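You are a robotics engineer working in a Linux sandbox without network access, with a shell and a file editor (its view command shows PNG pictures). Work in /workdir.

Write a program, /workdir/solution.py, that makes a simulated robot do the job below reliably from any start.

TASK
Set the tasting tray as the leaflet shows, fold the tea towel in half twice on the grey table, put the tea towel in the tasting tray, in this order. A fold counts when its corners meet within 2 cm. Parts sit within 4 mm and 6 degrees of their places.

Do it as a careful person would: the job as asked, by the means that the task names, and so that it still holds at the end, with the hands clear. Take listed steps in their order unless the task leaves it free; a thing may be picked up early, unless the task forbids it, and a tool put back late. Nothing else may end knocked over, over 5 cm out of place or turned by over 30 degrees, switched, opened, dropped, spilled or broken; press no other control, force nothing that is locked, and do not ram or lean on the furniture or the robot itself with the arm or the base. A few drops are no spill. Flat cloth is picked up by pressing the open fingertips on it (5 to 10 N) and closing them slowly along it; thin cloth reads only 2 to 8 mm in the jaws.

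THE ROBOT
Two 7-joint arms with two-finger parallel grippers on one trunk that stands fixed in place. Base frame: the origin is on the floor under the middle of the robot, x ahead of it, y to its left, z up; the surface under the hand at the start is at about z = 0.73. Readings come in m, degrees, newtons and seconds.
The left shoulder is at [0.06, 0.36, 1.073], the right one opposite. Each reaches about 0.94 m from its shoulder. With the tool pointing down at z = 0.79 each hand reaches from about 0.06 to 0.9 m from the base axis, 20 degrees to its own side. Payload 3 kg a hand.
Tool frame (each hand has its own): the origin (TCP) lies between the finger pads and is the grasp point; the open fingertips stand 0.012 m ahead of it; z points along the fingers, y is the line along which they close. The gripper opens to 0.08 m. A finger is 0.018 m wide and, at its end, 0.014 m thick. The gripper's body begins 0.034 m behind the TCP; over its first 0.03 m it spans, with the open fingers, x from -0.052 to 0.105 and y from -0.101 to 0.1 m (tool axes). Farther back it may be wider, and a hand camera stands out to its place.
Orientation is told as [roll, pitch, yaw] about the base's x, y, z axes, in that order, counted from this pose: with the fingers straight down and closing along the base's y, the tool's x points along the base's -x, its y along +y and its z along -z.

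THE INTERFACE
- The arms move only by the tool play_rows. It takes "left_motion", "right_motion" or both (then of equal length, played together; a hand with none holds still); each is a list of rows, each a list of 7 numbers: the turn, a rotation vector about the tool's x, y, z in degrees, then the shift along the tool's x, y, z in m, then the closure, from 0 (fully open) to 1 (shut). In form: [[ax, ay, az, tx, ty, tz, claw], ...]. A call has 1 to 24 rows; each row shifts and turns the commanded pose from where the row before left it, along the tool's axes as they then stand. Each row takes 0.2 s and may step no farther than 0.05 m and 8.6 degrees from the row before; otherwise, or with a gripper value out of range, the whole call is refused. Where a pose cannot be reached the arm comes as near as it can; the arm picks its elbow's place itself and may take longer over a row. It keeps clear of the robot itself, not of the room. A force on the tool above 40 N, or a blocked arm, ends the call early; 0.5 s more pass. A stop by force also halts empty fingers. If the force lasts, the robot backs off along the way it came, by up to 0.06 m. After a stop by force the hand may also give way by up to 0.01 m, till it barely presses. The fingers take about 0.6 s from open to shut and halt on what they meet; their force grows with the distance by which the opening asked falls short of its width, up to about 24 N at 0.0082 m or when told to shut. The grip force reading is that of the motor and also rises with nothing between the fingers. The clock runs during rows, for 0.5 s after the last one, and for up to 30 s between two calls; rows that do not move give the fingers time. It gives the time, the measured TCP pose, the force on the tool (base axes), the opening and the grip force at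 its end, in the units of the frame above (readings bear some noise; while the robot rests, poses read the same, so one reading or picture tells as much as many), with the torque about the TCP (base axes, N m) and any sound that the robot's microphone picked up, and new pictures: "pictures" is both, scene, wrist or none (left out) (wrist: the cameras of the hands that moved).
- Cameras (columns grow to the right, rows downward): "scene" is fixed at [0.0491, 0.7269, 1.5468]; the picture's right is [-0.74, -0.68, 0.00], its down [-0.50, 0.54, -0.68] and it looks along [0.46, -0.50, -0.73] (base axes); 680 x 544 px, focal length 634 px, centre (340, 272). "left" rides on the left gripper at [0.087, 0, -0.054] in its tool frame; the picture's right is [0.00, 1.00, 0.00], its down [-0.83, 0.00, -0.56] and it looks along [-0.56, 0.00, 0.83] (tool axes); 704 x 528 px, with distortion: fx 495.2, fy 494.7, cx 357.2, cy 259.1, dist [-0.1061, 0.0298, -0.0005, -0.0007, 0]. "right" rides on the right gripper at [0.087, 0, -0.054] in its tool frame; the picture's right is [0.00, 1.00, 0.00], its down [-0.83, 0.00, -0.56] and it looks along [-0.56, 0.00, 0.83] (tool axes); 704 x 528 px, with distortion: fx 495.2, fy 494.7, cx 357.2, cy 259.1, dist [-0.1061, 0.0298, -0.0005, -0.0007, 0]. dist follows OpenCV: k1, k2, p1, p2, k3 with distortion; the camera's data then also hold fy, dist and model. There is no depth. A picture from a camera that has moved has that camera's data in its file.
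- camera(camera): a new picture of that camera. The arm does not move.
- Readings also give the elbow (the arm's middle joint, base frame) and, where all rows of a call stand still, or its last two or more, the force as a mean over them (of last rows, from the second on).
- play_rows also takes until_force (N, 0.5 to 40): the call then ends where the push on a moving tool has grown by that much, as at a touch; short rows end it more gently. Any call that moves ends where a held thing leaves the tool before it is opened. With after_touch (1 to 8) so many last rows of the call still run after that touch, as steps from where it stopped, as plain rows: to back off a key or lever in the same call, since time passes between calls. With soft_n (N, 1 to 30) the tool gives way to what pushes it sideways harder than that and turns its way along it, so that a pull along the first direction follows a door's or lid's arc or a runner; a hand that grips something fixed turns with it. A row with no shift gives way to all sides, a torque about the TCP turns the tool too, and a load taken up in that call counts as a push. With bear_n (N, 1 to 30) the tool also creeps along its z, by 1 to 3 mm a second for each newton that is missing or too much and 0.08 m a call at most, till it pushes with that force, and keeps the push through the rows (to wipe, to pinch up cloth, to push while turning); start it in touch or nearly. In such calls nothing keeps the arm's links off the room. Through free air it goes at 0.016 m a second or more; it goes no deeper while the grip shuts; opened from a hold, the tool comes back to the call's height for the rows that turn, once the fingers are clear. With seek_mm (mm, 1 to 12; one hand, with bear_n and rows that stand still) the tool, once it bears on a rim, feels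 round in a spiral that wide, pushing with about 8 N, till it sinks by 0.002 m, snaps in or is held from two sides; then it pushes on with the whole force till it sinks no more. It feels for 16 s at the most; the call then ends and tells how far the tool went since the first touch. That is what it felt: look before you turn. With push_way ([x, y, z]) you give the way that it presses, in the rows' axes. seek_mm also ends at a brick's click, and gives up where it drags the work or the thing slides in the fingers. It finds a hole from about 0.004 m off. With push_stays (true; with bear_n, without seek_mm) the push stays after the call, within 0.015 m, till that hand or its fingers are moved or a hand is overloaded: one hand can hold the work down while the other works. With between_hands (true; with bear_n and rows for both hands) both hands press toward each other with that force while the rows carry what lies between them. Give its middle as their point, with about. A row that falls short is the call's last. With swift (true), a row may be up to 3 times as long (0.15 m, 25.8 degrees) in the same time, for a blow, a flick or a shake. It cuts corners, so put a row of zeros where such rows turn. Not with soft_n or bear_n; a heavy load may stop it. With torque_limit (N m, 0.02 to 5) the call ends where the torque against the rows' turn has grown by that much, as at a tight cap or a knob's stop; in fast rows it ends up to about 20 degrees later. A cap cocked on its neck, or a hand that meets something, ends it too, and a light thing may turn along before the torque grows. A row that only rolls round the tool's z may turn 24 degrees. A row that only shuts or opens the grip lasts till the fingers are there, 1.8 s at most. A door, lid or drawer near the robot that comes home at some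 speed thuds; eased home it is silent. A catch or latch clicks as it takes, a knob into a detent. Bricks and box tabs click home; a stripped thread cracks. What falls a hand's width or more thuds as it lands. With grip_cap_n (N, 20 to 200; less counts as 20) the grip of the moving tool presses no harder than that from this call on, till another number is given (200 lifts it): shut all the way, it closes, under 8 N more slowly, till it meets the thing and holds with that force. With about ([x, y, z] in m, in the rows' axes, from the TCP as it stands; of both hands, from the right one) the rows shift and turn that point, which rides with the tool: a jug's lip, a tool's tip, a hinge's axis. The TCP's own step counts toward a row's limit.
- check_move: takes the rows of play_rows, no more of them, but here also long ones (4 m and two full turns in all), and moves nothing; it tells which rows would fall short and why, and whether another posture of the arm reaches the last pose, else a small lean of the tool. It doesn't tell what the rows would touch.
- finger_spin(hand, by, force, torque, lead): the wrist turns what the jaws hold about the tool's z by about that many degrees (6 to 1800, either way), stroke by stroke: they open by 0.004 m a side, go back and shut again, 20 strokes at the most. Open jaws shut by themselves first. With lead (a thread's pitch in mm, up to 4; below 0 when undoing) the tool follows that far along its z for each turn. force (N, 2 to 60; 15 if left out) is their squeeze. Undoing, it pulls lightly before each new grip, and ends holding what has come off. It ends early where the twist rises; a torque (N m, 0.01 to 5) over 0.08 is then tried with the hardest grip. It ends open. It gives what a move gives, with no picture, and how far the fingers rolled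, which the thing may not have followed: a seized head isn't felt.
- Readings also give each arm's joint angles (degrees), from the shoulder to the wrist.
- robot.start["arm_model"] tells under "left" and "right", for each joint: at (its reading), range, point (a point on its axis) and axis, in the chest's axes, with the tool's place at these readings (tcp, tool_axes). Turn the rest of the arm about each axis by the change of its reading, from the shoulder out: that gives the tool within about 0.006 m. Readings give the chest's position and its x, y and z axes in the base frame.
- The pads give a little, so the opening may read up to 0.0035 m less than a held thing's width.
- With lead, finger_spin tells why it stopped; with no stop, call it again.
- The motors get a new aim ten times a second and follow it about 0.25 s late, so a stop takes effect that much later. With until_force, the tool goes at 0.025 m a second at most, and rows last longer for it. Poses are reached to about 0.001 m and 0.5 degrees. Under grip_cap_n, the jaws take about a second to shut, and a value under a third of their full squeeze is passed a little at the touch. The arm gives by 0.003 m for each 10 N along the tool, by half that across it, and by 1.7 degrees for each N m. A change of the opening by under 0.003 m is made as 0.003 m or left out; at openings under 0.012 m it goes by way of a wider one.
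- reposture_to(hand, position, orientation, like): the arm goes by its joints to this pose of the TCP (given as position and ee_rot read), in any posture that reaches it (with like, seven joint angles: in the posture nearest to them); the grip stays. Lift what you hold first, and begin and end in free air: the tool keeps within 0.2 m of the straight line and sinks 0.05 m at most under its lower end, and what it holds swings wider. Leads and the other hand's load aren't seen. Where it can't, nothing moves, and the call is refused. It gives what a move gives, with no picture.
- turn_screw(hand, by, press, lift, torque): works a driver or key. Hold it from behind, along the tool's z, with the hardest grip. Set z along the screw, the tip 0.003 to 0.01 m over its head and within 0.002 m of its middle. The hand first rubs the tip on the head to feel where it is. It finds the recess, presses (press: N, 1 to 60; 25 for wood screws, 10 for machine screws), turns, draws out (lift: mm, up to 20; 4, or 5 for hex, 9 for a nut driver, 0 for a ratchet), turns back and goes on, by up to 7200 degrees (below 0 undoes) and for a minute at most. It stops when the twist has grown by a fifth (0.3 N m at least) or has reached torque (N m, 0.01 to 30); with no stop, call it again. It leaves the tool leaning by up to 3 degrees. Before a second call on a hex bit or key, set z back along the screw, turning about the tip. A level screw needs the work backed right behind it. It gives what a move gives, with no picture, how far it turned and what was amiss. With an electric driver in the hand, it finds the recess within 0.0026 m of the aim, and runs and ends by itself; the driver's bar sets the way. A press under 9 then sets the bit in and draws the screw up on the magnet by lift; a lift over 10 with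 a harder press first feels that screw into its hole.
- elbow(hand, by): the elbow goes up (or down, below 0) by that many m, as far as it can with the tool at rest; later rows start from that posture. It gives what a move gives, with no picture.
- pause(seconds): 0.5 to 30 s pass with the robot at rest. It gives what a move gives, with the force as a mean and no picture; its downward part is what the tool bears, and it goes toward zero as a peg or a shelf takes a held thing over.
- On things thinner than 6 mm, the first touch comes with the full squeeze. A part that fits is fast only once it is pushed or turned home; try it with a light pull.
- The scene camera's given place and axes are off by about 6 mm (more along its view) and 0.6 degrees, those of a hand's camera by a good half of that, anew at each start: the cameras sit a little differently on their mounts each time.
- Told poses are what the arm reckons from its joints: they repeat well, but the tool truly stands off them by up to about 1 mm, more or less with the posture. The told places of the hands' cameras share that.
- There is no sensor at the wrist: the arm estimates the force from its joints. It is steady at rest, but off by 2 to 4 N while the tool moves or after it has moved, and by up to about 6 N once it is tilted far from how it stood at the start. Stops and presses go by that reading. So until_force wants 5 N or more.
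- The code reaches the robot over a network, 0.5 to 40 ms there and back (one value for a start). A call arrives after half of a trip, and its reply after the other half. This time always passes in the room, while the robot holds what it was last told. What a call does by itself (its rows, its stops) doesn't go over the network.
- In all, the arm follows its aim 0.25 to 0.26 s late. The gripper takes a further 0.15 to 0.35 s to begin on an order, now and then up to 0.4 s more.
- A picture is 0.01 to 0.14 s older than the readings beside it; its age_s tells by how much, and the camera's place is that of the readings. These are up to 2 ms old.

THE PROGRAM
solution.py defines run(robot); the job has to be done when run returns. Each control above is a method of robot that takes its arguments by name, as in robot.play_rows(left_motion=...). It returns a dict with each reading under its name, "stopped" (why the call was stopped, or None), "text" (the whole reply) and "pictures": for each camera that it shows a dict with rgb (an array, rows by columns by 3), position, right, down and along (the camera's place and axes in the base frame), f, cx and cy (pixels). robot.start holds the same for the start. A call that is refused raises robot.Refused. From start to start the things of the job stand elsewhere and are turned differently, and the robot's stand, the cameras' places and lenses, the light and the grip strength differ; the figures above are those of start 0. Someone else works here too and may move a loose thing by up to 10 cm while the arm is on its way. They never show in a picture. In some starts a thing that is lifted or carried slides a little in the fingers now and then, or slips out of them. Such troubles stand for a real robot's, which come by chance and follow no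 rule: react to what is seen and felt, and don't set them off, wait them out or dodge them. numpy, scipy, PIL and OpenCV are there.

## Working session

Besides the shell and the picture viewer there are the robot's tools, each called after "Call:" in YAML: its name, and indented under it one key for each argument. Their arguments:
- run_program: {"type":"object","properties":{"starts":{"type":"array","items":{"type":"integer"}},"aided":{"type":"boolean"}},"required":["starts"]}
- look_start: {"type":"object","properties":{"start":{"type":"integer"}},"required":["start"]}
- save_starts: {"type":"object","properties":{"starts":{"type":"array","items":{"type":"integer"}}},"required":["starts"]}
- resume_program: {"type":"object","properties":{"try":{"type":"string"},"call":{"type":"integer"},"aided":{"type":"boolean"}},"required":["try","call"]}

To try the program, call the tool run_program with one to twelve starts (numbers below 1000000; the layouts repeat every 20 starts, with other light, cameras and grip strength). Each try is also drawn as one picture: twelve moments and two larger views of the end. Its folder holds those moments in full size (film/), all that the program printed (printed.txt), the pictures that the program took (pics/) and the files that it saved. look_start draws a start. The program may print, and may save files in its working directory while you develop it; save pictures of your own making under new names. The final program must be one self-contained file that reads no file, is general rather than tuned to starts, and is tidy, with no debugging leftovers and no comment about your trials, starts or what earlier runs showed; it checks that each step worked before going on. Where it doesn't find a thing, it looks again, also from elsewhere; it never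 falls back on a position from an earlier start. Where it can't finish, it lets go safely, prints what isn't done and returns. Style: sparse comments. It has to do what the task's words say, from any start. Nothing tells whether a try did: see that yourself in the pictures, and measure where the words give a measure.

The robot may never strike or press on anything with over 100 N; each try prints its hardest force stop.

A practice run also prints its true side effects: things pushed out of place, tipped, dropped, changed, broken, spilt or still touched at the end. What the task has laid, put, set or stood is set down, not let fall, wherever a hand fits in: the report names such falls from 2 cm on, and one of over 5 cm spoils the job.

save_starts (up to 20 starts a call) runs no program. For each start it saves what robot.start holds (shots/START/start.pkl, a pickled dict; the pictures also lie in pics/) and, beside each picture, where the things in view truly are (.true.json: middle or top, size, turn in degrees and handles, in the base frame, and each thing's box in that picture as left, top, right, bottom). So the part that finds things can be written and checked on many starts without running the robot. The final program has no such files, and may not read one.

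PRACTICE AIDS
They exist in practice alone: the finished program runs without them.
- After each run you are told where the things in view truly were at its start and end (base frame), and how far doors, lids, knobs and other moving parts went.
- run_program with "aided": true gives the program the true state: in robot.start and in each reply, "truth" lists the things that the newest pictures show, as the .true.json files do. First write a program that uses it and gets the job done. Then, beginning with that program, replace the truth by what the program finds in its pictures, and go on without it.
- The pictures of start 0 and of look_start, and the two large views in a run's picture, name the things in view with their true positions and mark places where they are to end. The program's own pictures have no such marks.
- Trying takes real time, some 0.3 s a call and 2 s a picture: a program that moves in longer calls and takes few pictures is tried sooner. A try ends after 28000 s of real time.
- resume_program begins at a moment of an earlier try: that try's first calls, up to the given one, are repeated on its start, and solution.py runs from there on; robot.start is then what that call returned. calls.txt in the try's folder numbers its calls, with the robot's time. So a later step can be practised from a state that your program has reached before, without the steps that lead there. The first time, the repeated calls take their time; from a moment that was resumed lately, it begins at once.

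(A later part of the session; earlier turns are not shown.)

```bash
cd /workdir && cat src/60_towel.py
```

```text
# ---------------------------------------------------------------- folding the towel

# Axes to lean the hand about: any, the one that keeps both fingertips equally high, and the pinched ridge.
ANY, LEVEL, RIDGE = tuple(range(0, 360, 30)), (90, 270), (0, 180)
FACING = {"left": -90.0, "right": 90.0}
OVERHANG = 0.021
ASKEW = 0.01
# The second fold's way as (share of the run, height, roll), and the packet's as (left of the tray's middle, height).
FLIP = (((0.035, 0.04, -70), (0.15, 0.105, -48), (0.325, 0.148, -22), (0.5, 0.157, 0)),
        ((0.675, 0.14, 22), (0.87, 0.072, 42), (1, 0.04, 35)))
OVER_WALL = ((0.19, 0.06), (0.14, 0.063), (0.08, 0.058), (0.02, 0.052), (-0.015, 0.046), (-0.025, 0.026))


@dataclass
class Grip:
    xy: np.ndarray
    yaw: float
    opening: float = 0.05
    still: tuple = (0.0, 0.0)
    dip: float = 0.0   # degrees by which the moving finger stands lower
    pitch: float = 0.0


def sides(corners):
    """Lengths of the left, far, right and near side."""
    return np.linalg.norm(np.roll(corners, -1, 0) - corners, axis=1)


def diagonals(corners):
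    return np.linalg.norm(corners[:2] - corners[2:], axis=1)


def bisector(corners, k):
    return unit(unit(corners[k - 1] - corners[k]) + unit(corners[k - 3] - corners[k]))


def crease(corners):
    """(middle, heading, length) of the line that best folds the far corners onto the near ones."""
    spans = corners[1:3] - corners[::3]
    offset = (corners[0] + corners[1] - corners[2] - corners[3]) / 2
    turns = heading(offset) + np.arange(-10, 10, 0.1)
    turn = min(turns, key=lambda t: (offset @ way(t + 90)) ** 2 + np.mean((spans @ way(t)) ** 2))
    return corners.mean(0), turn, np.linalg.norm(offset)


def abreast(y, gap, places):
    """Points for both hands, side by side, at each (x, height)."""
    return {hand: [at(np.array([x, y]) + gap / 2 * OUTWARD[hand], z) for x, z in places] for hand in HANDS}


class TowelFolder:
    def __init__(self, bench):
        self.bench, self.arms = bench, bench.arms
        self.folds = 0
        self.tips_tried = 0
        self.misses = 0
        self.spreads = 0
        self.turns = 0
        self.turned = False
        self.pulls = 0
        self.refolds = 0
        self.length = LONG
        self.lined_up = False
        self.place = bench.tray.spot(0.13, 0.5)

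    # The free part of the table: from its near edge to the leaflet, and leftwards from the tray.
    @property
    def near(self):
        edge = self.bench.near_edge
        return edge[0] + edge[1] * (self.right + 0.3) if edge else self.bench.tray.row[0] - 0.093

    @property
    def far(self):
        feet = [self.bench.leaflet_x(self.right + y) for y in (0.05, 0.45)] if self.bench.leaflet else []
        return min(feet + [self.near + 0.42])

    @property
    def right(self):
        return max(self.bench.tray.spot(ahead, 0.105)[1] for ahead in (-0.04, 0.32))

    @property
    def lane(self):
        return float(np.clip(0.52, self.near + 0.17, self.far - 0.17))

    @property
    def flat_place(self):
        return np.array([self.near + np.clip(0.63 - self.near, 0.16, 0.17), self.centre_line(0.35)])

    def centre_line(self, room):
        """Where both arms work easily on something that needs this much room from the tray."""
        return max(self.right + room, np.interp(self.near, (0.25, 0.47), (-0.02, 0.08)))

    def posture(self, hand, point, yaw, bearings=ANY, pitch=0.0):
        """(cost, axes) with the least lean that the arm needs here, about one of these axes."""
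        body = hand_points(0.05)
        body = body[body[:, 2] < -0.03]
        best = (np.inf, None)
        for lean in range(0, 41 if bearings == LEVEL else 76, 5):
            if lean / 40 > best[0]:
                break
            for bearing in bearings if lean else (0,):
                axes = Rotation.from_rotvec(np.radians(lean) * np.r_[way(yaw + bearing), 0]).as_matrix() @ tool(yaw, pitch)
                effort = strain(hand, point, axes)
                cost = lean / (15 if bearings == LEVEL else 40) + effort ** 2 + 10 * max(0.0, effort - 0.7)
                if cost < best[0]:
                    points = body @ axes.T + point
                    over = points[points[:, 0] > self.near - 0.01, 2].min(initial=2) - TABLE
                    cost += 10 * ramp(min(self.bench.room(points), over), 0.01, -0.01)
                    best = min(best, (cost, axes), key=lambda b: b[0])
        return best

    def yaw(self, hand):
        return heading(self.arms.axes(hand)[:, 1]) - 90

    def holding(self, hand):
        return self.arms.opening[hand] == 0 and 0.0008 < self.arms.width(hand) < 0.025

    def lead(self, paths, yaws, step=0.03, bearings=ANY, pitch=0.0):
        """Carry the towel along straight legs."""
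        poses = {hand: [] for hand in paths}
        last = {hand: self.arms.point(hand) for hand in paths}
        for goals in zip(*paths.values()):
            count = int(max(np.linalg.norm(goal - last[hand]) for hand, goal in zip(paths, goals)) / 0.15) + 1
            for hand, goal in zip(paths, goals):
                points = np.linspace(last[hand], goal, count + 1)[1:]
                poses[hand] += [(p, self.posture(hand, p, yaws[hand], bearings, pitch)[1]) for p in points]
                last[hand] = goal
        self.carry(poses, step)

    def carry(self, poses, step):
        stopped = self.arms.follow(poses, step)
        if stopped or not all(map(self.holding, poses)):
            raise Trouble(f"the towel was not carried through ({stopped})")
        if any(np.linalg.norm(self.arms.point(hand) - path[-1][0]) > 0.02 for hand, path in poses.items()):
            raise Trouble("a hand fell short with the towel")

    def press(self, hands, depth):
        """Feel down for the cloth and press on it; a stop ends the press of both hands, so both touch first."""
        arms = self.arms
        for hand in hands:
            if not arms.move(hand, at(arms.point(hand), 0.004), step=0.004, until_force=8):
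                raise Trouble("the fingers did not reach the towel")
        arms.shift(hands, -depth * UP)
        note("   press", [(round((arms.point(h)[2] - TABLE) * 1e3, 1), round(arms.force(h)[2])) for h in hands])

    def work_fingers(self, openings, still):
        """Open or shut slowly while pressing; a stop by force halts the fingers, so go on after it."""
        if still is None:
            self.arms.grip_each(dict.fromkeys(openings, 0.018))
        for _ in range(3 if still else 0):
            stroke = max(abs(self.arms.width(hand) - opening) for hand, opening in openings.items())
            if stroke < 0.012 or not self.arms.grip_each(openings, int(stroke / 0.0037), still):
                break
            note("  halted", [self.arms.width(h) for h in openings])
        self.arms.grip_each(openings)

    def bite(self, depth, still, least):
        """Press, shut the fingers and lift a little; still tells for each hand which finger keeps its place."""
        arms, hands = self.arms, list(still)
        self.press(hands, max(depth, min(0.0025 + 0.0012 * self.misses, 0.005)))
        self.work_fingers(dict.fromkeys(hands, 0.0), still if np.any(list(still.values())) else None)
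        enough = all(self.holding(hand) and arms.width(hand) > least for hand in hands)
        if enough:
            arms.shift(hands, 0.02 * UP, 0.005)
        note("  pinched", [arms.width(h) for h in hands])
        if not (enough and all(map(self.holding, hands))):
            self.misses += 1
            self.let_go(hands)
            raise Trouble("the towel is not in the fingers")
        self.misses = 0

    def hover(self, grips, pile=0.025):
        """Bring the fingers just over the cloth; pile is how high it may lie there."""
        for hand, grip in grips.items():
            self.arms.opening[hand] = grip.opening
            axes = self.posture(hand, at(grip.xy, 0.013), grip.yaw, LEVEL, grip.pitch)[1]
            axes = Rotation.from_rotvec(np.r_[normal(grip.still), 0] * -grip.dip, degrees=True).as_matrix() @ axes
            self.bench.travel(hand, at(grip.xy, pile + 0.05), axes, step=0.048)
            self.arms.move(hand, at(grip.xy, pile + 0.015), axes, 0.02)

    def pinch(self, grips, pile=0.025, depth=0.0025, least=0.0):
        self.hover(grips, pile)
        self.bite(depth, {hand: grip.still for hand, grip in grips.items()}, least)

    def tip_grip(self, hand, tip):
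        """Across a narrow tip, else along one of its edges."""
        self.tips_tried += 1
        xy = tip.point + 0.02 * tip.inward
        turns = (0, 180) if tip.angle < 65 and self.tips_tried % 3 else (45, 135, -45, -135)
        yaw = min((wrap(heading(tip.inward) + turn) for turn in turns),
                  key=lambda y: self.posture(hand, at(xy, 0.013), y, LEVEL)[0] + abs(y - FACING[hand] / 2) / 200)
        note("  tip", hand, (tip.point * 1e3).round(), round(tip.angle), round(yaw))
        return {hand: Grip(xy, yaw)}

    def lift_off(self, hands):
        self.arms.follow({h: [(p, self.posture(h, p, self.yaw(h))[1])] for h in hands for p in [self.arms.point(h) + 0.07 * UP]}, 0.02)

    def let_go(self, hands):
        self.arms.grip(hands, 0.045)
        self.lift_off(hands)
        for hand in filter(self.snagged, hands):
            self.unhook(hand)

    def snagged(self, hand):
        """Whether green cloth hides one of the dark fingertips from the hand's camera."""
        view, half = self.arms.look(hand), self.arms.width(hand) / 2
        pad = block((0.009, 0.009), (half + 0.002, half + 0.011), (-0.003, 0.009), 0.002)
        colours = [sample(view.rgb, view.project(carried(view.hand, pad * [1, side, 1]))) for side in (-1, 1)]
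        return max((hues(rgb)[0] < -0.3).mean() for rgb in colours) > 0.5

    def unhook(self, hand):
        """Hold the towel's tail with the other hand and draw the finger out of the cloth."""
        arms, other = self.arms, other_hand(hand)
        end = at((self.lane, self.right + 0.33) + 0.19 * OUTWARD[hand], 0.1)
        arms.move(hand, end, self.posture(hand, end, FACING[hand])[1])
        tail = self.cloth_at(other, end[:2] - 0.25 * OUTWARD[hand], 0.46).farthest(end)
        self.pinch(self.tip_grip(other, tail), 0.035)
        arms.shift([hand], 0.4 * unit(end - arms.point(other) + 0.3 * UP), until_force=15)
        self.let_go([other])

    def cloth_at(self, hand, xy, distance, yaw=0.0):
        view = self.bench.look_at(hand, at(xy + 0.11 * distance * way(yaw)), distance, yaw)
        return Cloth(view, Grid.around(xy, 0.42, 0.001), self.bench.tray)

    def look(self):
        """The whole towel, with both hands clear of it."""
        bench = self.bench
        elsewhere = [bench.tray.spot(*spot) for spot in ((0.13, 0.5), (0.18, 0.05), (0.2, 0.75), (0.0, 0.3), (0.35, 0.3))]
        for xy in [self.place] + elsewhere:
            for distance in ((0.52, 0.46, 0.34)[self.folds], 0.56, 0.62):
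                hand, other = HANDS if xy[1] > self.right + 0.03 else HANDS[::-1]
                if dist(self.arms.point(other), PARK[other]) > 0.02:
                    bench.park(other)
                cloth = self.cloth_at(hand, xy, distance)
                if cloth.area < 0.004 or (cloth.middle > [self.far + 0.1, self.right + 0.85]).any():
                    break
                self.place = xy = cloth.middle
                if cloth.whole or distance > 0.6:
                    return cloth
        raise Trouble("the towel was not found")

    def fetch(self, cloth):
        """Bring the towel over from the tray's side."""
        self.bench.park("left")
        self.pinch({"right": Grip(cloth.deepest(), 90.0, 0.04)}, 0.06)
        above = at((self.lane, self.right + 0.3), 0.45)
        self.lead({"right": [at(self.arms.point("right"), 0.45), above, at(above, 0.07)]}, FACING)
        self.let_go(["right"])
        self.place = above[:2]

    def trail(self, height):
        """Let the towel hang from the left hand and draw it over the table's edge; the tip of its tail is then a corner."""
        start = np.array([self.near, max(self.right + 0.14, -0.12)])
        held = self.arms.point("left")
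        self.lead({"left": [at(held, 0.25), at((held[:2] + start) / 2, 0.48), at(start - [0.05, 0], 0.48), at(start - [0.05, 0], height - 0.06)]}, FACING, 0.04)
        self.arms.wait(0.5)
        rec(self, "hang")
        path = ((0.1, 0.02, height - 0.03), (0.32, 0.08, height), (0.31, 0.25, 0.75 * height), (0.29, 0.44, 0.06))
        self.lead({"left": [at(start + [x, y], z) for x, y, z in path]}, FACING, 0.03)
        self.place = start + [0.2, 0.26]
        return self.arms.point("left")

    def open_out(self, cloth):
        """Get hold of two opposite corners and lay the towel down as two triangles."""
        arms = self.arms
        if self.posture("left", at(cloth.deepest(), 0.013), -90, LEVEL)[0] > 4:
            return self.fetch(cloth)
        tip = cloth.farthest(cloth.middle + [0.05, 0])
        first = cloth.deepest() if self.folds else tip.point + 0.06 * tip.inward
        self.pinch({"left": Grip(first, min(heading(tip.inward), wrap(heading(tip.inward) + 180), key=lambda y: abs(y + 45)))}, 0.04)
        self.refolds += self.folds > 0
        self.folds = self.spreads = self.turns = 0
        end = self.trail(0.27)
        for least in (0.39, 0.37, 0.3):
            self.let_go(["left"])
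            tail = self.look().farthest(end)
            rec(self, "tail", tail=tail.point, length=dist(tail.point, end), angle=tail.angle)
            self.pinch(self.tip_grip("left", tail), 0.035)
            end = self.trail(0.36)
            tail = self.cloth_at("right", self.place - [0.04, 0.18], 0.46, 20).farthest(end)
            rec(self, "tail", tail=tail.point, length=dist(tail.point, end), angle=tail.angle)
            if dist(tail.point, end) > least:
                break
            self.bench.park("right")
        else:
            raise Trouble("the towel does not hang out")
        self.pinch(self.tip_grip("right", tail), 0.035)
        gap = dist(*map(arms.point, HANDS))
        y, end = self.centre_line(0.37), np.clip(0.36, self.near + 0.05, self.far - 0.29)
        self.lead({hand: [arms.point(hand) + 0.08 * UP] for hand in HANDS}, {hand: self.yaw(hand) for hand in HANDS})
        self.lead(abreast(y - 0.03, gap, [(self.lane, 0.35)]), FACING)
        gap = self.tauten(0.485)
        rec(self, "diagonal", gap=gap)
        gap -= 0.008 + 0.3 * max(0.0, gap - LONG)
        self.lead(abreast(y, gap, [(self.far - 0.03, 0.32)] + self.downhill(end, 0.025)), FACING)
        self.let_go(HANDS)
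        self.place = np.array([end + 0.12, y])

    def downhill(self, end, height):
        """From before the leaflet towards the robot, gently at first so that the tail trails."""
        return [(end + (self.far - 0.03 - end) * run, height + (0.27 - height) * drop)
                for run, drop in ((1, 1), (0.68, 0.8), (0.38, 0.54), (0.14, 0.24), (0, 0))]

    def over_edge(self, y, gap, hang, yaws, end, height, pitch=0.0):
< truncated lines 306-352 >
...nch.
        self.lead(abreast(y, gap, [(self.near + end - x, z) for x, z in ((0, 0.034), (0.008, 0.019), (0, 0.019))]), FACING, 0.008, LEVEL)
        rec(self, "laid")
        self.press(HANDS, 0.002)
        self.work_fingers(dict.fromkeys(HANDS, 0.036), dict.fromkeys(HANDS, (-1.0, 0.0)))
        self.lift_off(HANDS)

    def turn_over(self, corners):
        """Hang the towel from its near corners, so that the far side falls open, and lay it flat, the other face up."""
        arms, grips = self.arms, {}
        for hand, k, other in (("left", 0, 3), ("right", 3, 0)):
            along = unit(corners[other] - corners[k])
            inward = normal(along) * np.sign(normal(along)[0])
            inside = max(0.015, self.near + 0.015 - corners[k][0]) + 0.003 * self.misses
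            grips[hand] = Grip(corners[k] + (0.013 + 0.004 * self.misses) * along + inside * inward, heading(along))
        self.pinch(grips)
        self.turns, self.turned = self.turns + 1, True
        y, gap = self.hang_out(inward, 0.265, 0.035)
        self.lead(abreast(y, gap, [(self.near + 0.275, 0.022)]), FACING, 0.008, LEVEL)
        # The nearer finger sweeps the held border outward.
        arms.grip_each(dict.fromkeys(HANDS, 0.025), 4, dict.fromkeys(HANDS, (1.0, 0.0)))
        arms.follow({h: [(arms.point(h) + [x, 0, -0.005], arms.axes(h)) for x in (0, 0.06)] for h in HANDS}, 0.008)
        self.lift_off(HANDS)

    def draw_apart(self, corners, moves):
        """Press on two corners and move each by so much; that takes out pleats, waves and shear."""
        arms = self.arms
        self.pulls += 1
        ends = dict(zip(HANDS, sorted(moves, key=(1, 0, 3, 2).index)))
        spots = {hand: corners[k] + 0.036 * bisector(corners, k) for hand, k in ends.items()}
        grips = {hand: Grip(spots[hand], FACING[hand], 0.01) for hand in sorted(HANDS, key=lambda h: spots[h][0])}
        if dist(*spots.values()) < SHORT:
            nearer = next(iter(grips))
            grips[nearer] = Grip(spots[nearer], FACING[nearer] / 2, 0.01, pitch=-15)
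        self.hover(grips)
        self.press(HANDS, 0.003)
        arms.follow({h: [(arms.point(h) + np.r_[moves[k], 0], arms.axes(h))] for h, k in ends.items()}, 0.0025, bear_n=12)
        rec(self, "pulled", moves=list(moves.values()))
        note("  pulled", {k: (m * 1e3).round() for k, m in moves.items()}, [arms.force(h) for h in HANDS])
        self.lift_off(HANDS)
        self.bench.step_aside("right")

    def stretch(self, corners, k):
        """Draw the side that follows this corner to its full length."""
        start, end, beyond, before = np.roll(corners, -k, 0)
        along, pull = unit(beyond - before), (SHORT, LONG)[k % 2] - dist(start, end) + 0.01
        back = np.clip((pull + (start + end - before - beyond) @ along) / 2, 0, pull)
        self.draw_apart(corners, {k: -back * along, (k + 1) % 4: (pull - back) * along})

    def square_up(self, corners):
        """Draw out the shorter diagonal, and bring the towel to its place with it."""
        lengths, middle = diagonals(corners), corners.mean(0)
        k = lengths.argmin()
        pull = unit(corners[k] - middle) * (np.ptp(lengths) / 4 + 0.004)
        shift = np.clip(self.flat_place - middle, -0.03, 0.03)
        self.draw_apart(corners, {k: shift + pull, k + 2: shift - pull})

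    def slide(self, hand, xy, yaw, goals):
        """Press the open fingers on the cloth and slide it through these (xy, yaw)."""
        arms = self.arms
        arms.opening[hand] = 0.08
        self.bench.travel(hand, at(xy, 0.07), tool(yaw), step=0.048)
        arms.move(hand, at(xy, 0.035), tool(yaw), 0.02)
        self.press([hand], 0.001)
        height = arms.point(hand)[2] - TABLE
        arms.follow({hand: [(at(p, height), tool(turned)) for p, turned in goals]}, 0.012)
        note("   slid", arms.force(hand))
        arms.shift([hand], 0.07 * UP, 0.02)

    def draw(self, y, gap, places, step=0.02):
        """Carry the fold through each (x from the table's edge, height, lean), leaning as nearly so as the arms allow."""
        poses = {hand: [] for hand in HANDS}
        for x, height, wish in places:
            points = {hand: path[0] for hand, path in abreast(y, gap, [(self.near + x, height)]).items()}

            def axes(hand, lean):
                return Rotation.from_euler("y", lean, degrees=True).as_matrix() @ tool(FACING[hand])

            def cost(lean):
                return abs(lean - wish) / 100 + 20 * ramp(max(strain(h, points[h], axes(h, lean)) for h in HANDS), 0.7, 3)

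            lean = min(range(-20, 60), key=cost)
            for hand in HANDS:
                poses[hand].append((points[hand], axes(hand, lean)))
        self.carry(poses, step)

    def fold_lengthwise(self, corners):
        """Pinch a ridge between the near and the far half, let both hang, and lay them down one on the other."""
        arms, half, lean = self.arms, SHORT / 2, 55
        middle, turn, length = crease(corners)
        self.pinch({hand: Grip(middle - (length / 2 - 0.007) * way(yaw), yaw, 0.045)
                    for hand, yaw in (("left", turn - 180), ("right", turn))}, 0.02, 0.004)
        rec(self, "held")
        self.folds = 1
        gap, y = dist(*map(arms.point, HANDS)) + 0.001, self.centre_line(0.42)
        self.draw(middle[1], gap, [(middle[0] - self.near, half + 0.045, 0)])
        rec(self, "hung")
        self.draw(y, gap, [(-0.04, half + 0.045, 0), (-0.04, half - 0.035, lean)], 0.03)
        self.draw(y, gap, [(0.03, half * 0.58, lean), (half * 0.62, 0.08, lean), (half - 0.015, 0.08, lean)])
        self.draw(y, gap, [(half + 0.025, 0.06, 0.8 * lean), (half + 0.045, 0.04, 0.58 * lean)], 0.01)
        rec(self, "laid")
        self.place = np.array([self.near + 0.045 + half / 2, y])
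        arms.grip(HANDS, 0.03)
        arms.shift(HANDS, np.array([0.025, 0, 0]), 0.005)
        arms.shift(HANDS, 0.05 * UP, 0.02)

    def beyond_end(self, xy):
        return xy[1] - np.polyval(self.bench.left_end[::-1], xy[0])

    def overhang(self, corners):
        """How far the strip stands out over the table's end; it droops there, so go by its other end."""
        left, right = corners[:2].mean(0), corners[2:].mean(0)
        if self.beyond_end(left) < -0.01:
            self.length = dist(left, right)
        return self.beyond_end(right + self.length * unit(left - right))

    def push_out(self, corners):
        """Slide the strip by its leading end until it stands out a little over the table's end."""
        along = unit(corners[0] + corners[1] - corners[2] - corners[3])
        xy, shift = corners[:2].mean(0) - 0.06 * along, OVERHANG - self.overhang(corners)
        if shift < 0:
            xy, shift = corners[2:].mean(0) + 0.06 * along, shift - 0.05
        self.slide("left", xy, heading(along) - 180, [(xy + shift * along, heading(along) - 180)])
        self.place = corners.mean(0) + shift * along

    def fold_across(self, corners):
        """Take the strip's overhanging end flat between the fingers and turn it over onto the other end."""
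        arms = self.arms
        along = unit(corners[0] + corners[1] - corners[2] - corners[3])
        edge = corners[0] - 0.06 * normal(along)
        start = edge + (0.0145 - self.beyond_end(edge)) * along
        length = self.length - 2 * (self.overhang(corners) - 0.0145) - 0.01

        def pose(run, height, roll):
            # The upper half is laid a little askew; drawing the packet into the tray shifts it back.
            askew = max(run, 0) / length * ASKEW
            return at(start - run * along + askew * normal(along), height), spin(heading(along) - 90) @ tool(0, 0, roll)

        arms.untangle("left")
        arms.opening["left"] = 0.07
        for poses, step in (([pose(-0.06, 0.2, -40), pose(-0.07, 0.005, -80)], 0.04), ([pose(0.0035, 0.005, -80)], 0.02)):
            if arms.follow({"left": poses}, step) or np.linalg.norm(arms.point("left") - poses[-1][0]) > 0.006:
                raise Trouble("the hand did not reach the table's end")
        arms.opening["left"] = 0.02
        arms.move("left", *pose(0, 0.005, -80))
        arms.grip(["left"], 0.0)
        rec(self, "clamped")
        for leg in FLIP:
            self.carry({"left": [pose(share * length, height, roll) for share, height, roll in leg]}, 0.018)
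        self.folds, self.lined_up, self.place = 2, False, (corners[:2].mean(0) + 3 * corners[2:].mean(0)) / 4
        arms.grip(["left"], 0.036)
        arms.follow({"left": [pose(length + 0.03, 0.045, 35), pose(length + 0.05, 0.1, 35)]}, 0.008)

    def line_up(self, corners):
        """Slide the packet beside the tray, with its first fold towards the tray."""
        self.bench.park("left")
        self.bench.find_tray()
        tray, middle = self.bench.tray, corners.mean(0)
        facing = heading(corners[1] + corners[2] - corners[0] - corners[3]) + 90 * (not self.lined_up)
        self.place, self.lined_up = tray.spot(0.17, 0.24), True
        self.slide("right", middle, facing, [((middle + self.place) / 2 + [0, 0.02], tray.yaw), (self.place, tray.yaw)])

    def put_in_tray(self, corners):
        """Take the packet by its last fold and draw it over the tray's side."""
        arms, tray = self.arms, self.bench.tray
        onward = unit(corners[2] + corners[3] - corners[0] - corners[1])
        self.bench.park("left")
        xy = 0.46 * corners[2] + 0.54 * corners[3] - 0.029 * onward
        # A thinner bite than this holds the upper half only.
        self.pinch({"right": Grip(xy, heading(onward) + 90, 0.078, -onward, 1.5)}, depth=0.005, least=0.0035 * (self.misses < 2))
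        rec(self, "held")
        self.place = tray.spot(0.185, 0)
        self.lead({"right": [at(tray.spot(0.173, left), height) for left, height in OVER_WALL]}, {"right": tray.yaw}, 0.015)
        arms.grip(["right"], 0.025)
        arms.shift(["right"], np.r_[0.012 * way(tray.yaw - 90), 0.006], 0.006)
        arms.shift(["right"], 0.07 * UP, 0.02)

    def is_rectangle(self, cloth, corners, width, length, slack, ragged):
        turn = heading(corners[0] + corners[1] - corners[2] - corners[3]) - 90
        return (cloth.whole and abs(turn) < 20 and cloth.raggedness(corners) < ragged
                and np.abs(sides(corners) - [width, length] * 2).max() < slack)

    def layers_meet(self, corners):
        """Layers that do not meet make the outline too wide or too long."""
        most = (SHORT / 2 + 0.008, LONG + 0.015) if self.folds == 1 else (SHORT / 2 + 0.0135, LONG / 2 + 0.01)
        return self.refolds > 1 or (sides(corners) < most * 2).all()

    def flatten(self, cloth, corners):
        """Every corner is pressed flat by a spread, so spread, turn over and spread again before folding."""
        lack = [SHORT, LONG] * 2 - sides(corners)
        neat = self.turns and self.is_rectangle(cloth, corners, SHORT, LONG, 0.025, 0.025)
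        smooth = max(cloth.raggedness(corners), lack.max() - 0.003) < 0.0085 + 0.004 * max(0, self.turns - 2)
        if cloth.area > 0.09:
            self.folds = 0
        if neat and self.turned and self.misses < 3:
            self.spread(cloth, corners[1:3], normal(unit(corners[1] - corners[2])))
        elif neat and lack.max() > 0.007 and self.pulls < 3:
            self.stretch(corners, lack.argmax())
        elif neat and smooth:
            if (np.ptp(diagonals(corners)) > 0.007 or dist(corners.mean(0), self.flat_place) > 0.025) and self.pulls < 6:
                self.square_up(corners)
            else:
                self.fold_lengthwise(corners)
        elif (self.spreads and self.turns < 5 and self.misses < 5 and cloth.whole and cloth.area > 0.09
              and abs(lack[3]) < 0.07 and abs(heading(corners[0] - corners[3]) - 90) < 25):
            self.turn_over(corners)
        elif not self.folds and self.spreads < 3 and self.misses < 3 and cloth.area > 0.055 and (edge := cloth.long_edge()):
            self.spread(cloth, *edge)
        else:
            self.open_out(cloth)

    def step(self):
        """Look, and do what the towel's shape calls for; returns whether it lies folded in the tray."""
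        cloth = self.look()
        corners = cloth.corners()
        note("LOOK", self.folds, "s%dt%d" % (self.spreads, self.turns), "area %.4f" % cloth.area, cloth.whole, (sides(corners) * 1e3).round(), (diagonals(corners) * 1e3).round(), "rag %.0f" % (cloth.raggedness(corners) * 1e3), spy(self, False))
        rec(self, "look", False, corners=corners, folds=self.folds, area=cloth.area, rag=cloth.raggedness(corners))
        if self.folds == 2 and self.bench.tray.gap(cloth.outline).max() < 0.01 and cloth.area > 0.024:
            return True
        if self.folds == 2 and self.lined_up and self.is_rectangle(cloth, corners, LONG / 2, SHORT / 2, 0.05, 0.04):
            if self.bench.tray.gap(corners).min() > 0.04:
                self.put_in_tray(corners)
            else:
                self.line_up(corners)
        elif (self.folds == 2 and self.is_rectangle(cloth, corners, SHORT / 2, LONG / 2, 0.05, 0.04)
              and (self.lined_up or self.layers_meet(corners))):
            self.line_up(corners)
        elif self.folds == 1 and self.is_rectangle(cloth, corners, SHORT / 2, LONG, 0.04, 0.04) and self.layers_meet(corners):
            if not self.bench.left_end:
                self.bench.find_table_end(self.near + 0.2)
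            if abs(self.overhang(corners) - OVERHANG) > 0.005:
                self.push_out(corners)
            else:
                self.fold_across(corners)
        else:
            self.flatten(cloth, corners)
        return False

    def recover(self):
        """Lower what is held onto the table and get the hands clear."""
        arms = self.arms
        held = [hand for hand in HANDS if self.holding(hand)]
        for hand in HANDS:
            if hand not in held:
                if arms.point(hand)[2] < TABLE + 0.1:
                    self.let_go([hand])
                arms.move(hand, arms.point(hand) + np.r_[0.12 * OUTWARD[hand], 0.05])
        if held:
            middle = np.mean([arms.point(hand) for hand in held], axis=0)
            self.place = np.array([self.lane, np.clip(middle[1], self.right + 0.27, self.right + 0.45)])
            if middle[2] > TABLE + 0.1 or middle[0] < self.near + 0.1:
                places = {hand: arms.point(hand)[:2] + self.place - middle[:2] for hand in held}
                for height in (max(middle[2] - TABLE, 0.3), 0.06):
                    arms.follow({h: [(p, self.posture(h, p, self.yaw(h))[1])] for h in held for p in [at(places[h], height)]}, 0.03)
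            self.let_go(held)
        for hand in HANDS:
            arms.untangle(hand)

    def run(self):
        for _ in range(40):
            try:
                if self.step():
                    return
            except Trouble as trouble:
                note("TROUBLE", trouble)
                self.recover()
        raise Trouble("the towel could not be folded")
```

```bash
cd /workdir && sed -n 300,356p src/60_towel.py; cat src/70_main.py; cat src/00_head.py
```

```text
    def downhill(self, end, height):
        """From before the leaflet towards the robot, gently at first so that the tail trails."""
        return [(end + (self.far - 0.03 - end) * run, height + (0.27 - height) * drop)
                for run, drop in ((1, 1), (0.68, 0.8), (0.38, 0.54), (0.14, 0.24), (0, 0))]

    def over_edge(self, y, gap, hang, yaws, end, height, pitch=0.0):
        """Let the cloth down in front of the table and draw it over the edge, so that its tail cannot tuck under."""
        self.lead(abreast(y, gap, [(self.near - 0.035, hang + 0.05)]), yaws, 0.03, RIDGE, pitch)
        self.arms.wait(0.5)
        reach = hang - 0.06
        places = [(-0.03, reach), (0.5 * reach, max(0.6 * reach, height + 0.03)), (reach, height + 0.018), (end, height)]
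        self.lead(abreast(y, gap, [(self.near + x, z) for x, z in places]), yaws, 0.02, RIDGE, pitch)

    def edge_grip(self, cloth, tip, along, side):
        """At this end of a long edge, which runs along from it with the towel on that side."""
        ring = cloth.outline[np.abs(np.linalg.norm(cloth.outline - tip, axis=1) - 0.058) < 0.002]
        border = unit(ring[(ring @ side).argmax()] - tip) if len(ring) else side
        tip = tip + 0.004 * self.misses * along
        if border @ along < 0.45:
            return Grip(tip + 0.013 * along + 0.028 * side, heading(along), 0.036)
        return Grip(tip + 0.025 * unit(along + border), heading(along), 0.045)

    def tauten(self, longest, force=6):
        """Draw the hands apart until the towel between them is straight; returns their gap."""
        arms = self.arms
        line = arms.point("left") - arms.point("right")
        arms.shift(["left"], unit(line) * (longest - np.linalg.norm(line)), 0.005, until_force=force)
        note("  span", round(np.linalg.norm(line), 3), round(dist(*map(arms.point, HANDS)), 3), [arms.width(h) for h in HANDS])
        return dist(*map(arms.point, HANDS))

    def hang_out(self, side, end, height):
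        """Lift the held long edge towards that side, let the towel hang and draw it onto the table; returns (y, gap)."""
        arms = self.arms
        gap, y = dist(*map(arms.point, HANDS)), self.flat_place[1]
        self.pulls, self.place = 0, self.flat_place
        self.lead({hand: [arms.point(hand) + np.r_[0.05 * side, 0.12]] for hand in HANDS}, {hand: self.yaw(hand) for hand in HANDS})
        self.lead(abreast(y, gap, [(self.lane, 0.34)]), FACING)
        gap = self.tauten(LONG - 0.02) - 0.008
        rec(self, "hung")
        self.over_edge(y, gap, SHORT, FACING, end, height)
        return y, gap

    def spread(self, cloth, ends, side):
        """Hang the towel from its far long edge and lay it flat, the same face up."""
        right, left = sorted(ends, key=lambda p: p[1])
        along = unit(left - right)
        grips = {"left": self.edge_grip(cloth, left, -along, side), "right": self.edge_grip(cloth, right, along, side)}
        self.pinch(grips)
        self.spreads, self.turned = self.spreads + 1, False
        rec(self, "edge", grips={h: [g.xy, g.yaw, g.opening] for h, g in grips.items()})
        end = self.flat_place[0] - self.near + 0.105
        y, gap = self.hang_out(side, end, 0.045)
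        # A step back on the way down turns the pinched border outward; opening under pressure then undoes the pinch.
        self.lead(abreast(y, gap, [(self.near + end - x, z) for x, z in ((0, 0.034), (0.008, 0.019), (0, 0.019))]), FACING, 0.008, LEVEL)
        rec(self, "laid")
        self.press(HANDS, 0.002)
        self.work_fingers(dict.fromkeys(HANDS, 0.036), dict.fromkeys(HANDS, (-1.0, 0.0)))


# ---------------------------------------------------------------- the job

def persist(step, recover, tries=3):
    for _ in range(tries - 1):
        try:
            return step()
        except Trouble as trouble:
            note("TROUBLE", trouble)
            recover()
    return step()


def get_bearings(bench, setter):
    bench.park("left")
    bench.calibrate_right()
    setter.survey(CUP)
    bench.calibrate_left()


def withdraw(bench, worker):
    """Set down what is held and get both hands clear."""
    for step in (worker.recover, lambda: bench.park("left"), lambda: bench.park("right")):
        with suppress(Trouble):
            step()


def run(robot):
    bench = Bench(robot)
    worker = setter = TraySetter(bench)
    undone = ["the tray is not set", "the towel is not folded and in the tray"]
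    try:
        persist(lambda: get_bearings(bench, setter), setter.recover)
        persist(setter.run, setter.recover)
        undone.pop(0)
        note("TRAYDONE")
        worker = TowelFolder(bench)
        persist(worker.run, worker.recover, 2)
        worker, undone = setter, ["the tray is no longer set"]
        bench.park("left")
        persist(setter.run, setter.recover)
        bench.park("right")
    except Exception as trouble:
        note("GAVE UP", repr(trouble))
        withdraw(bench, worker)
        print(f"Not done: {'; '.join(undone)} ({trouble}).")
"""Set the tasting tray, fold the tea towel in half twice and put it in the tray."""
from contextlib import suppress
from dataclasses import dataclass
from itertools import permutations, product

import cv2
import numpy as np
from scipy import ndimage
from scipy.optimize import least_squares
from scipy.spatial.transform import Rotation

TABLE = 0.73
HANDS = ("left", "right")
SHOULDER = {"left": np.array([0.06, 0.36, 1.073]), "right": np.array([0.06, -0.36, 1.073])}
PARK = {"left": np.array([0.42, 0.45, 1.1]), "right": np.array([0.42, -0.42, 1.1])}
OUTWARD = {"left": np.array([0.0, 1.0]), "right": np.array([0.0, -1.0])}
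LENS = np.array([0.087, 0.0, -0.054])
LENS_AXIS = np.array([-0.56, 0.0, 0.83])
UP = np.array([0.0, 0.0, 1.0])


class Trouble(Exception):
    """A step did not work; it may be tried again."""


def unit(v):
    v = np.asarray(v, float)
    return v / max(np.linalg.norm(v), 1e-9)


def dist(a, b):
    return float(np.linalg.norm(np.asarray(a)[:2] - np.asarray(b)[:2]))


def at(xy, height=0.0):
    """The point at this height over the table."""
    return np.array([xy[0], xy[1], TABLE + height])


def heading(v):
    return float(np.degrees(np.arctan2(v[1], v[0])))


def tilt(v):
    return float(np.degrees(np.arctan2(np.hypot(v[0], v[1]), v[2])))


def other_hand(hand):
    return "right" if hand == "left" else "left"


def way(degrees):
    return np.array([np.cos(np.radians(degrees)), np.sin(np.radians(degrees))])


def wrap(degrees):
    return (degrees + 180) % 360 - 180


def spin(degrees):
    return Rotation.from_euler("z", degrees, degrees=True).as_matrix()


def tool(yaw=0.0, pitch=0.0, roll=0.0):
    return Rotation.from_euler("xyz", [roll, pitch, yaw], degrees=True).as_matrix() @ np.diag([-1.0, 1.0, -1.0])


def frame(point, axes):
    return np.r_[np.c_[axes, point], [[0, 0, 0, 1]]]


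def carried(matrix, points):
    return points @ matrix[:3, :3].T + matrix[:3, 3]


def ramp(value, low, high):
    return np.clip((value - low) / (high - low), 0, 1)


def block(x, y, z, step=0.008):
    """Points that fill a box."""
    axes = [np.linspace(a, b, int(np.ceil(abs(b - a) / step)) + 1) for a, b in (x, y, z)]
    return np.stack(np.meshgrid(*axes), -1).reshape(-1, 3)
```

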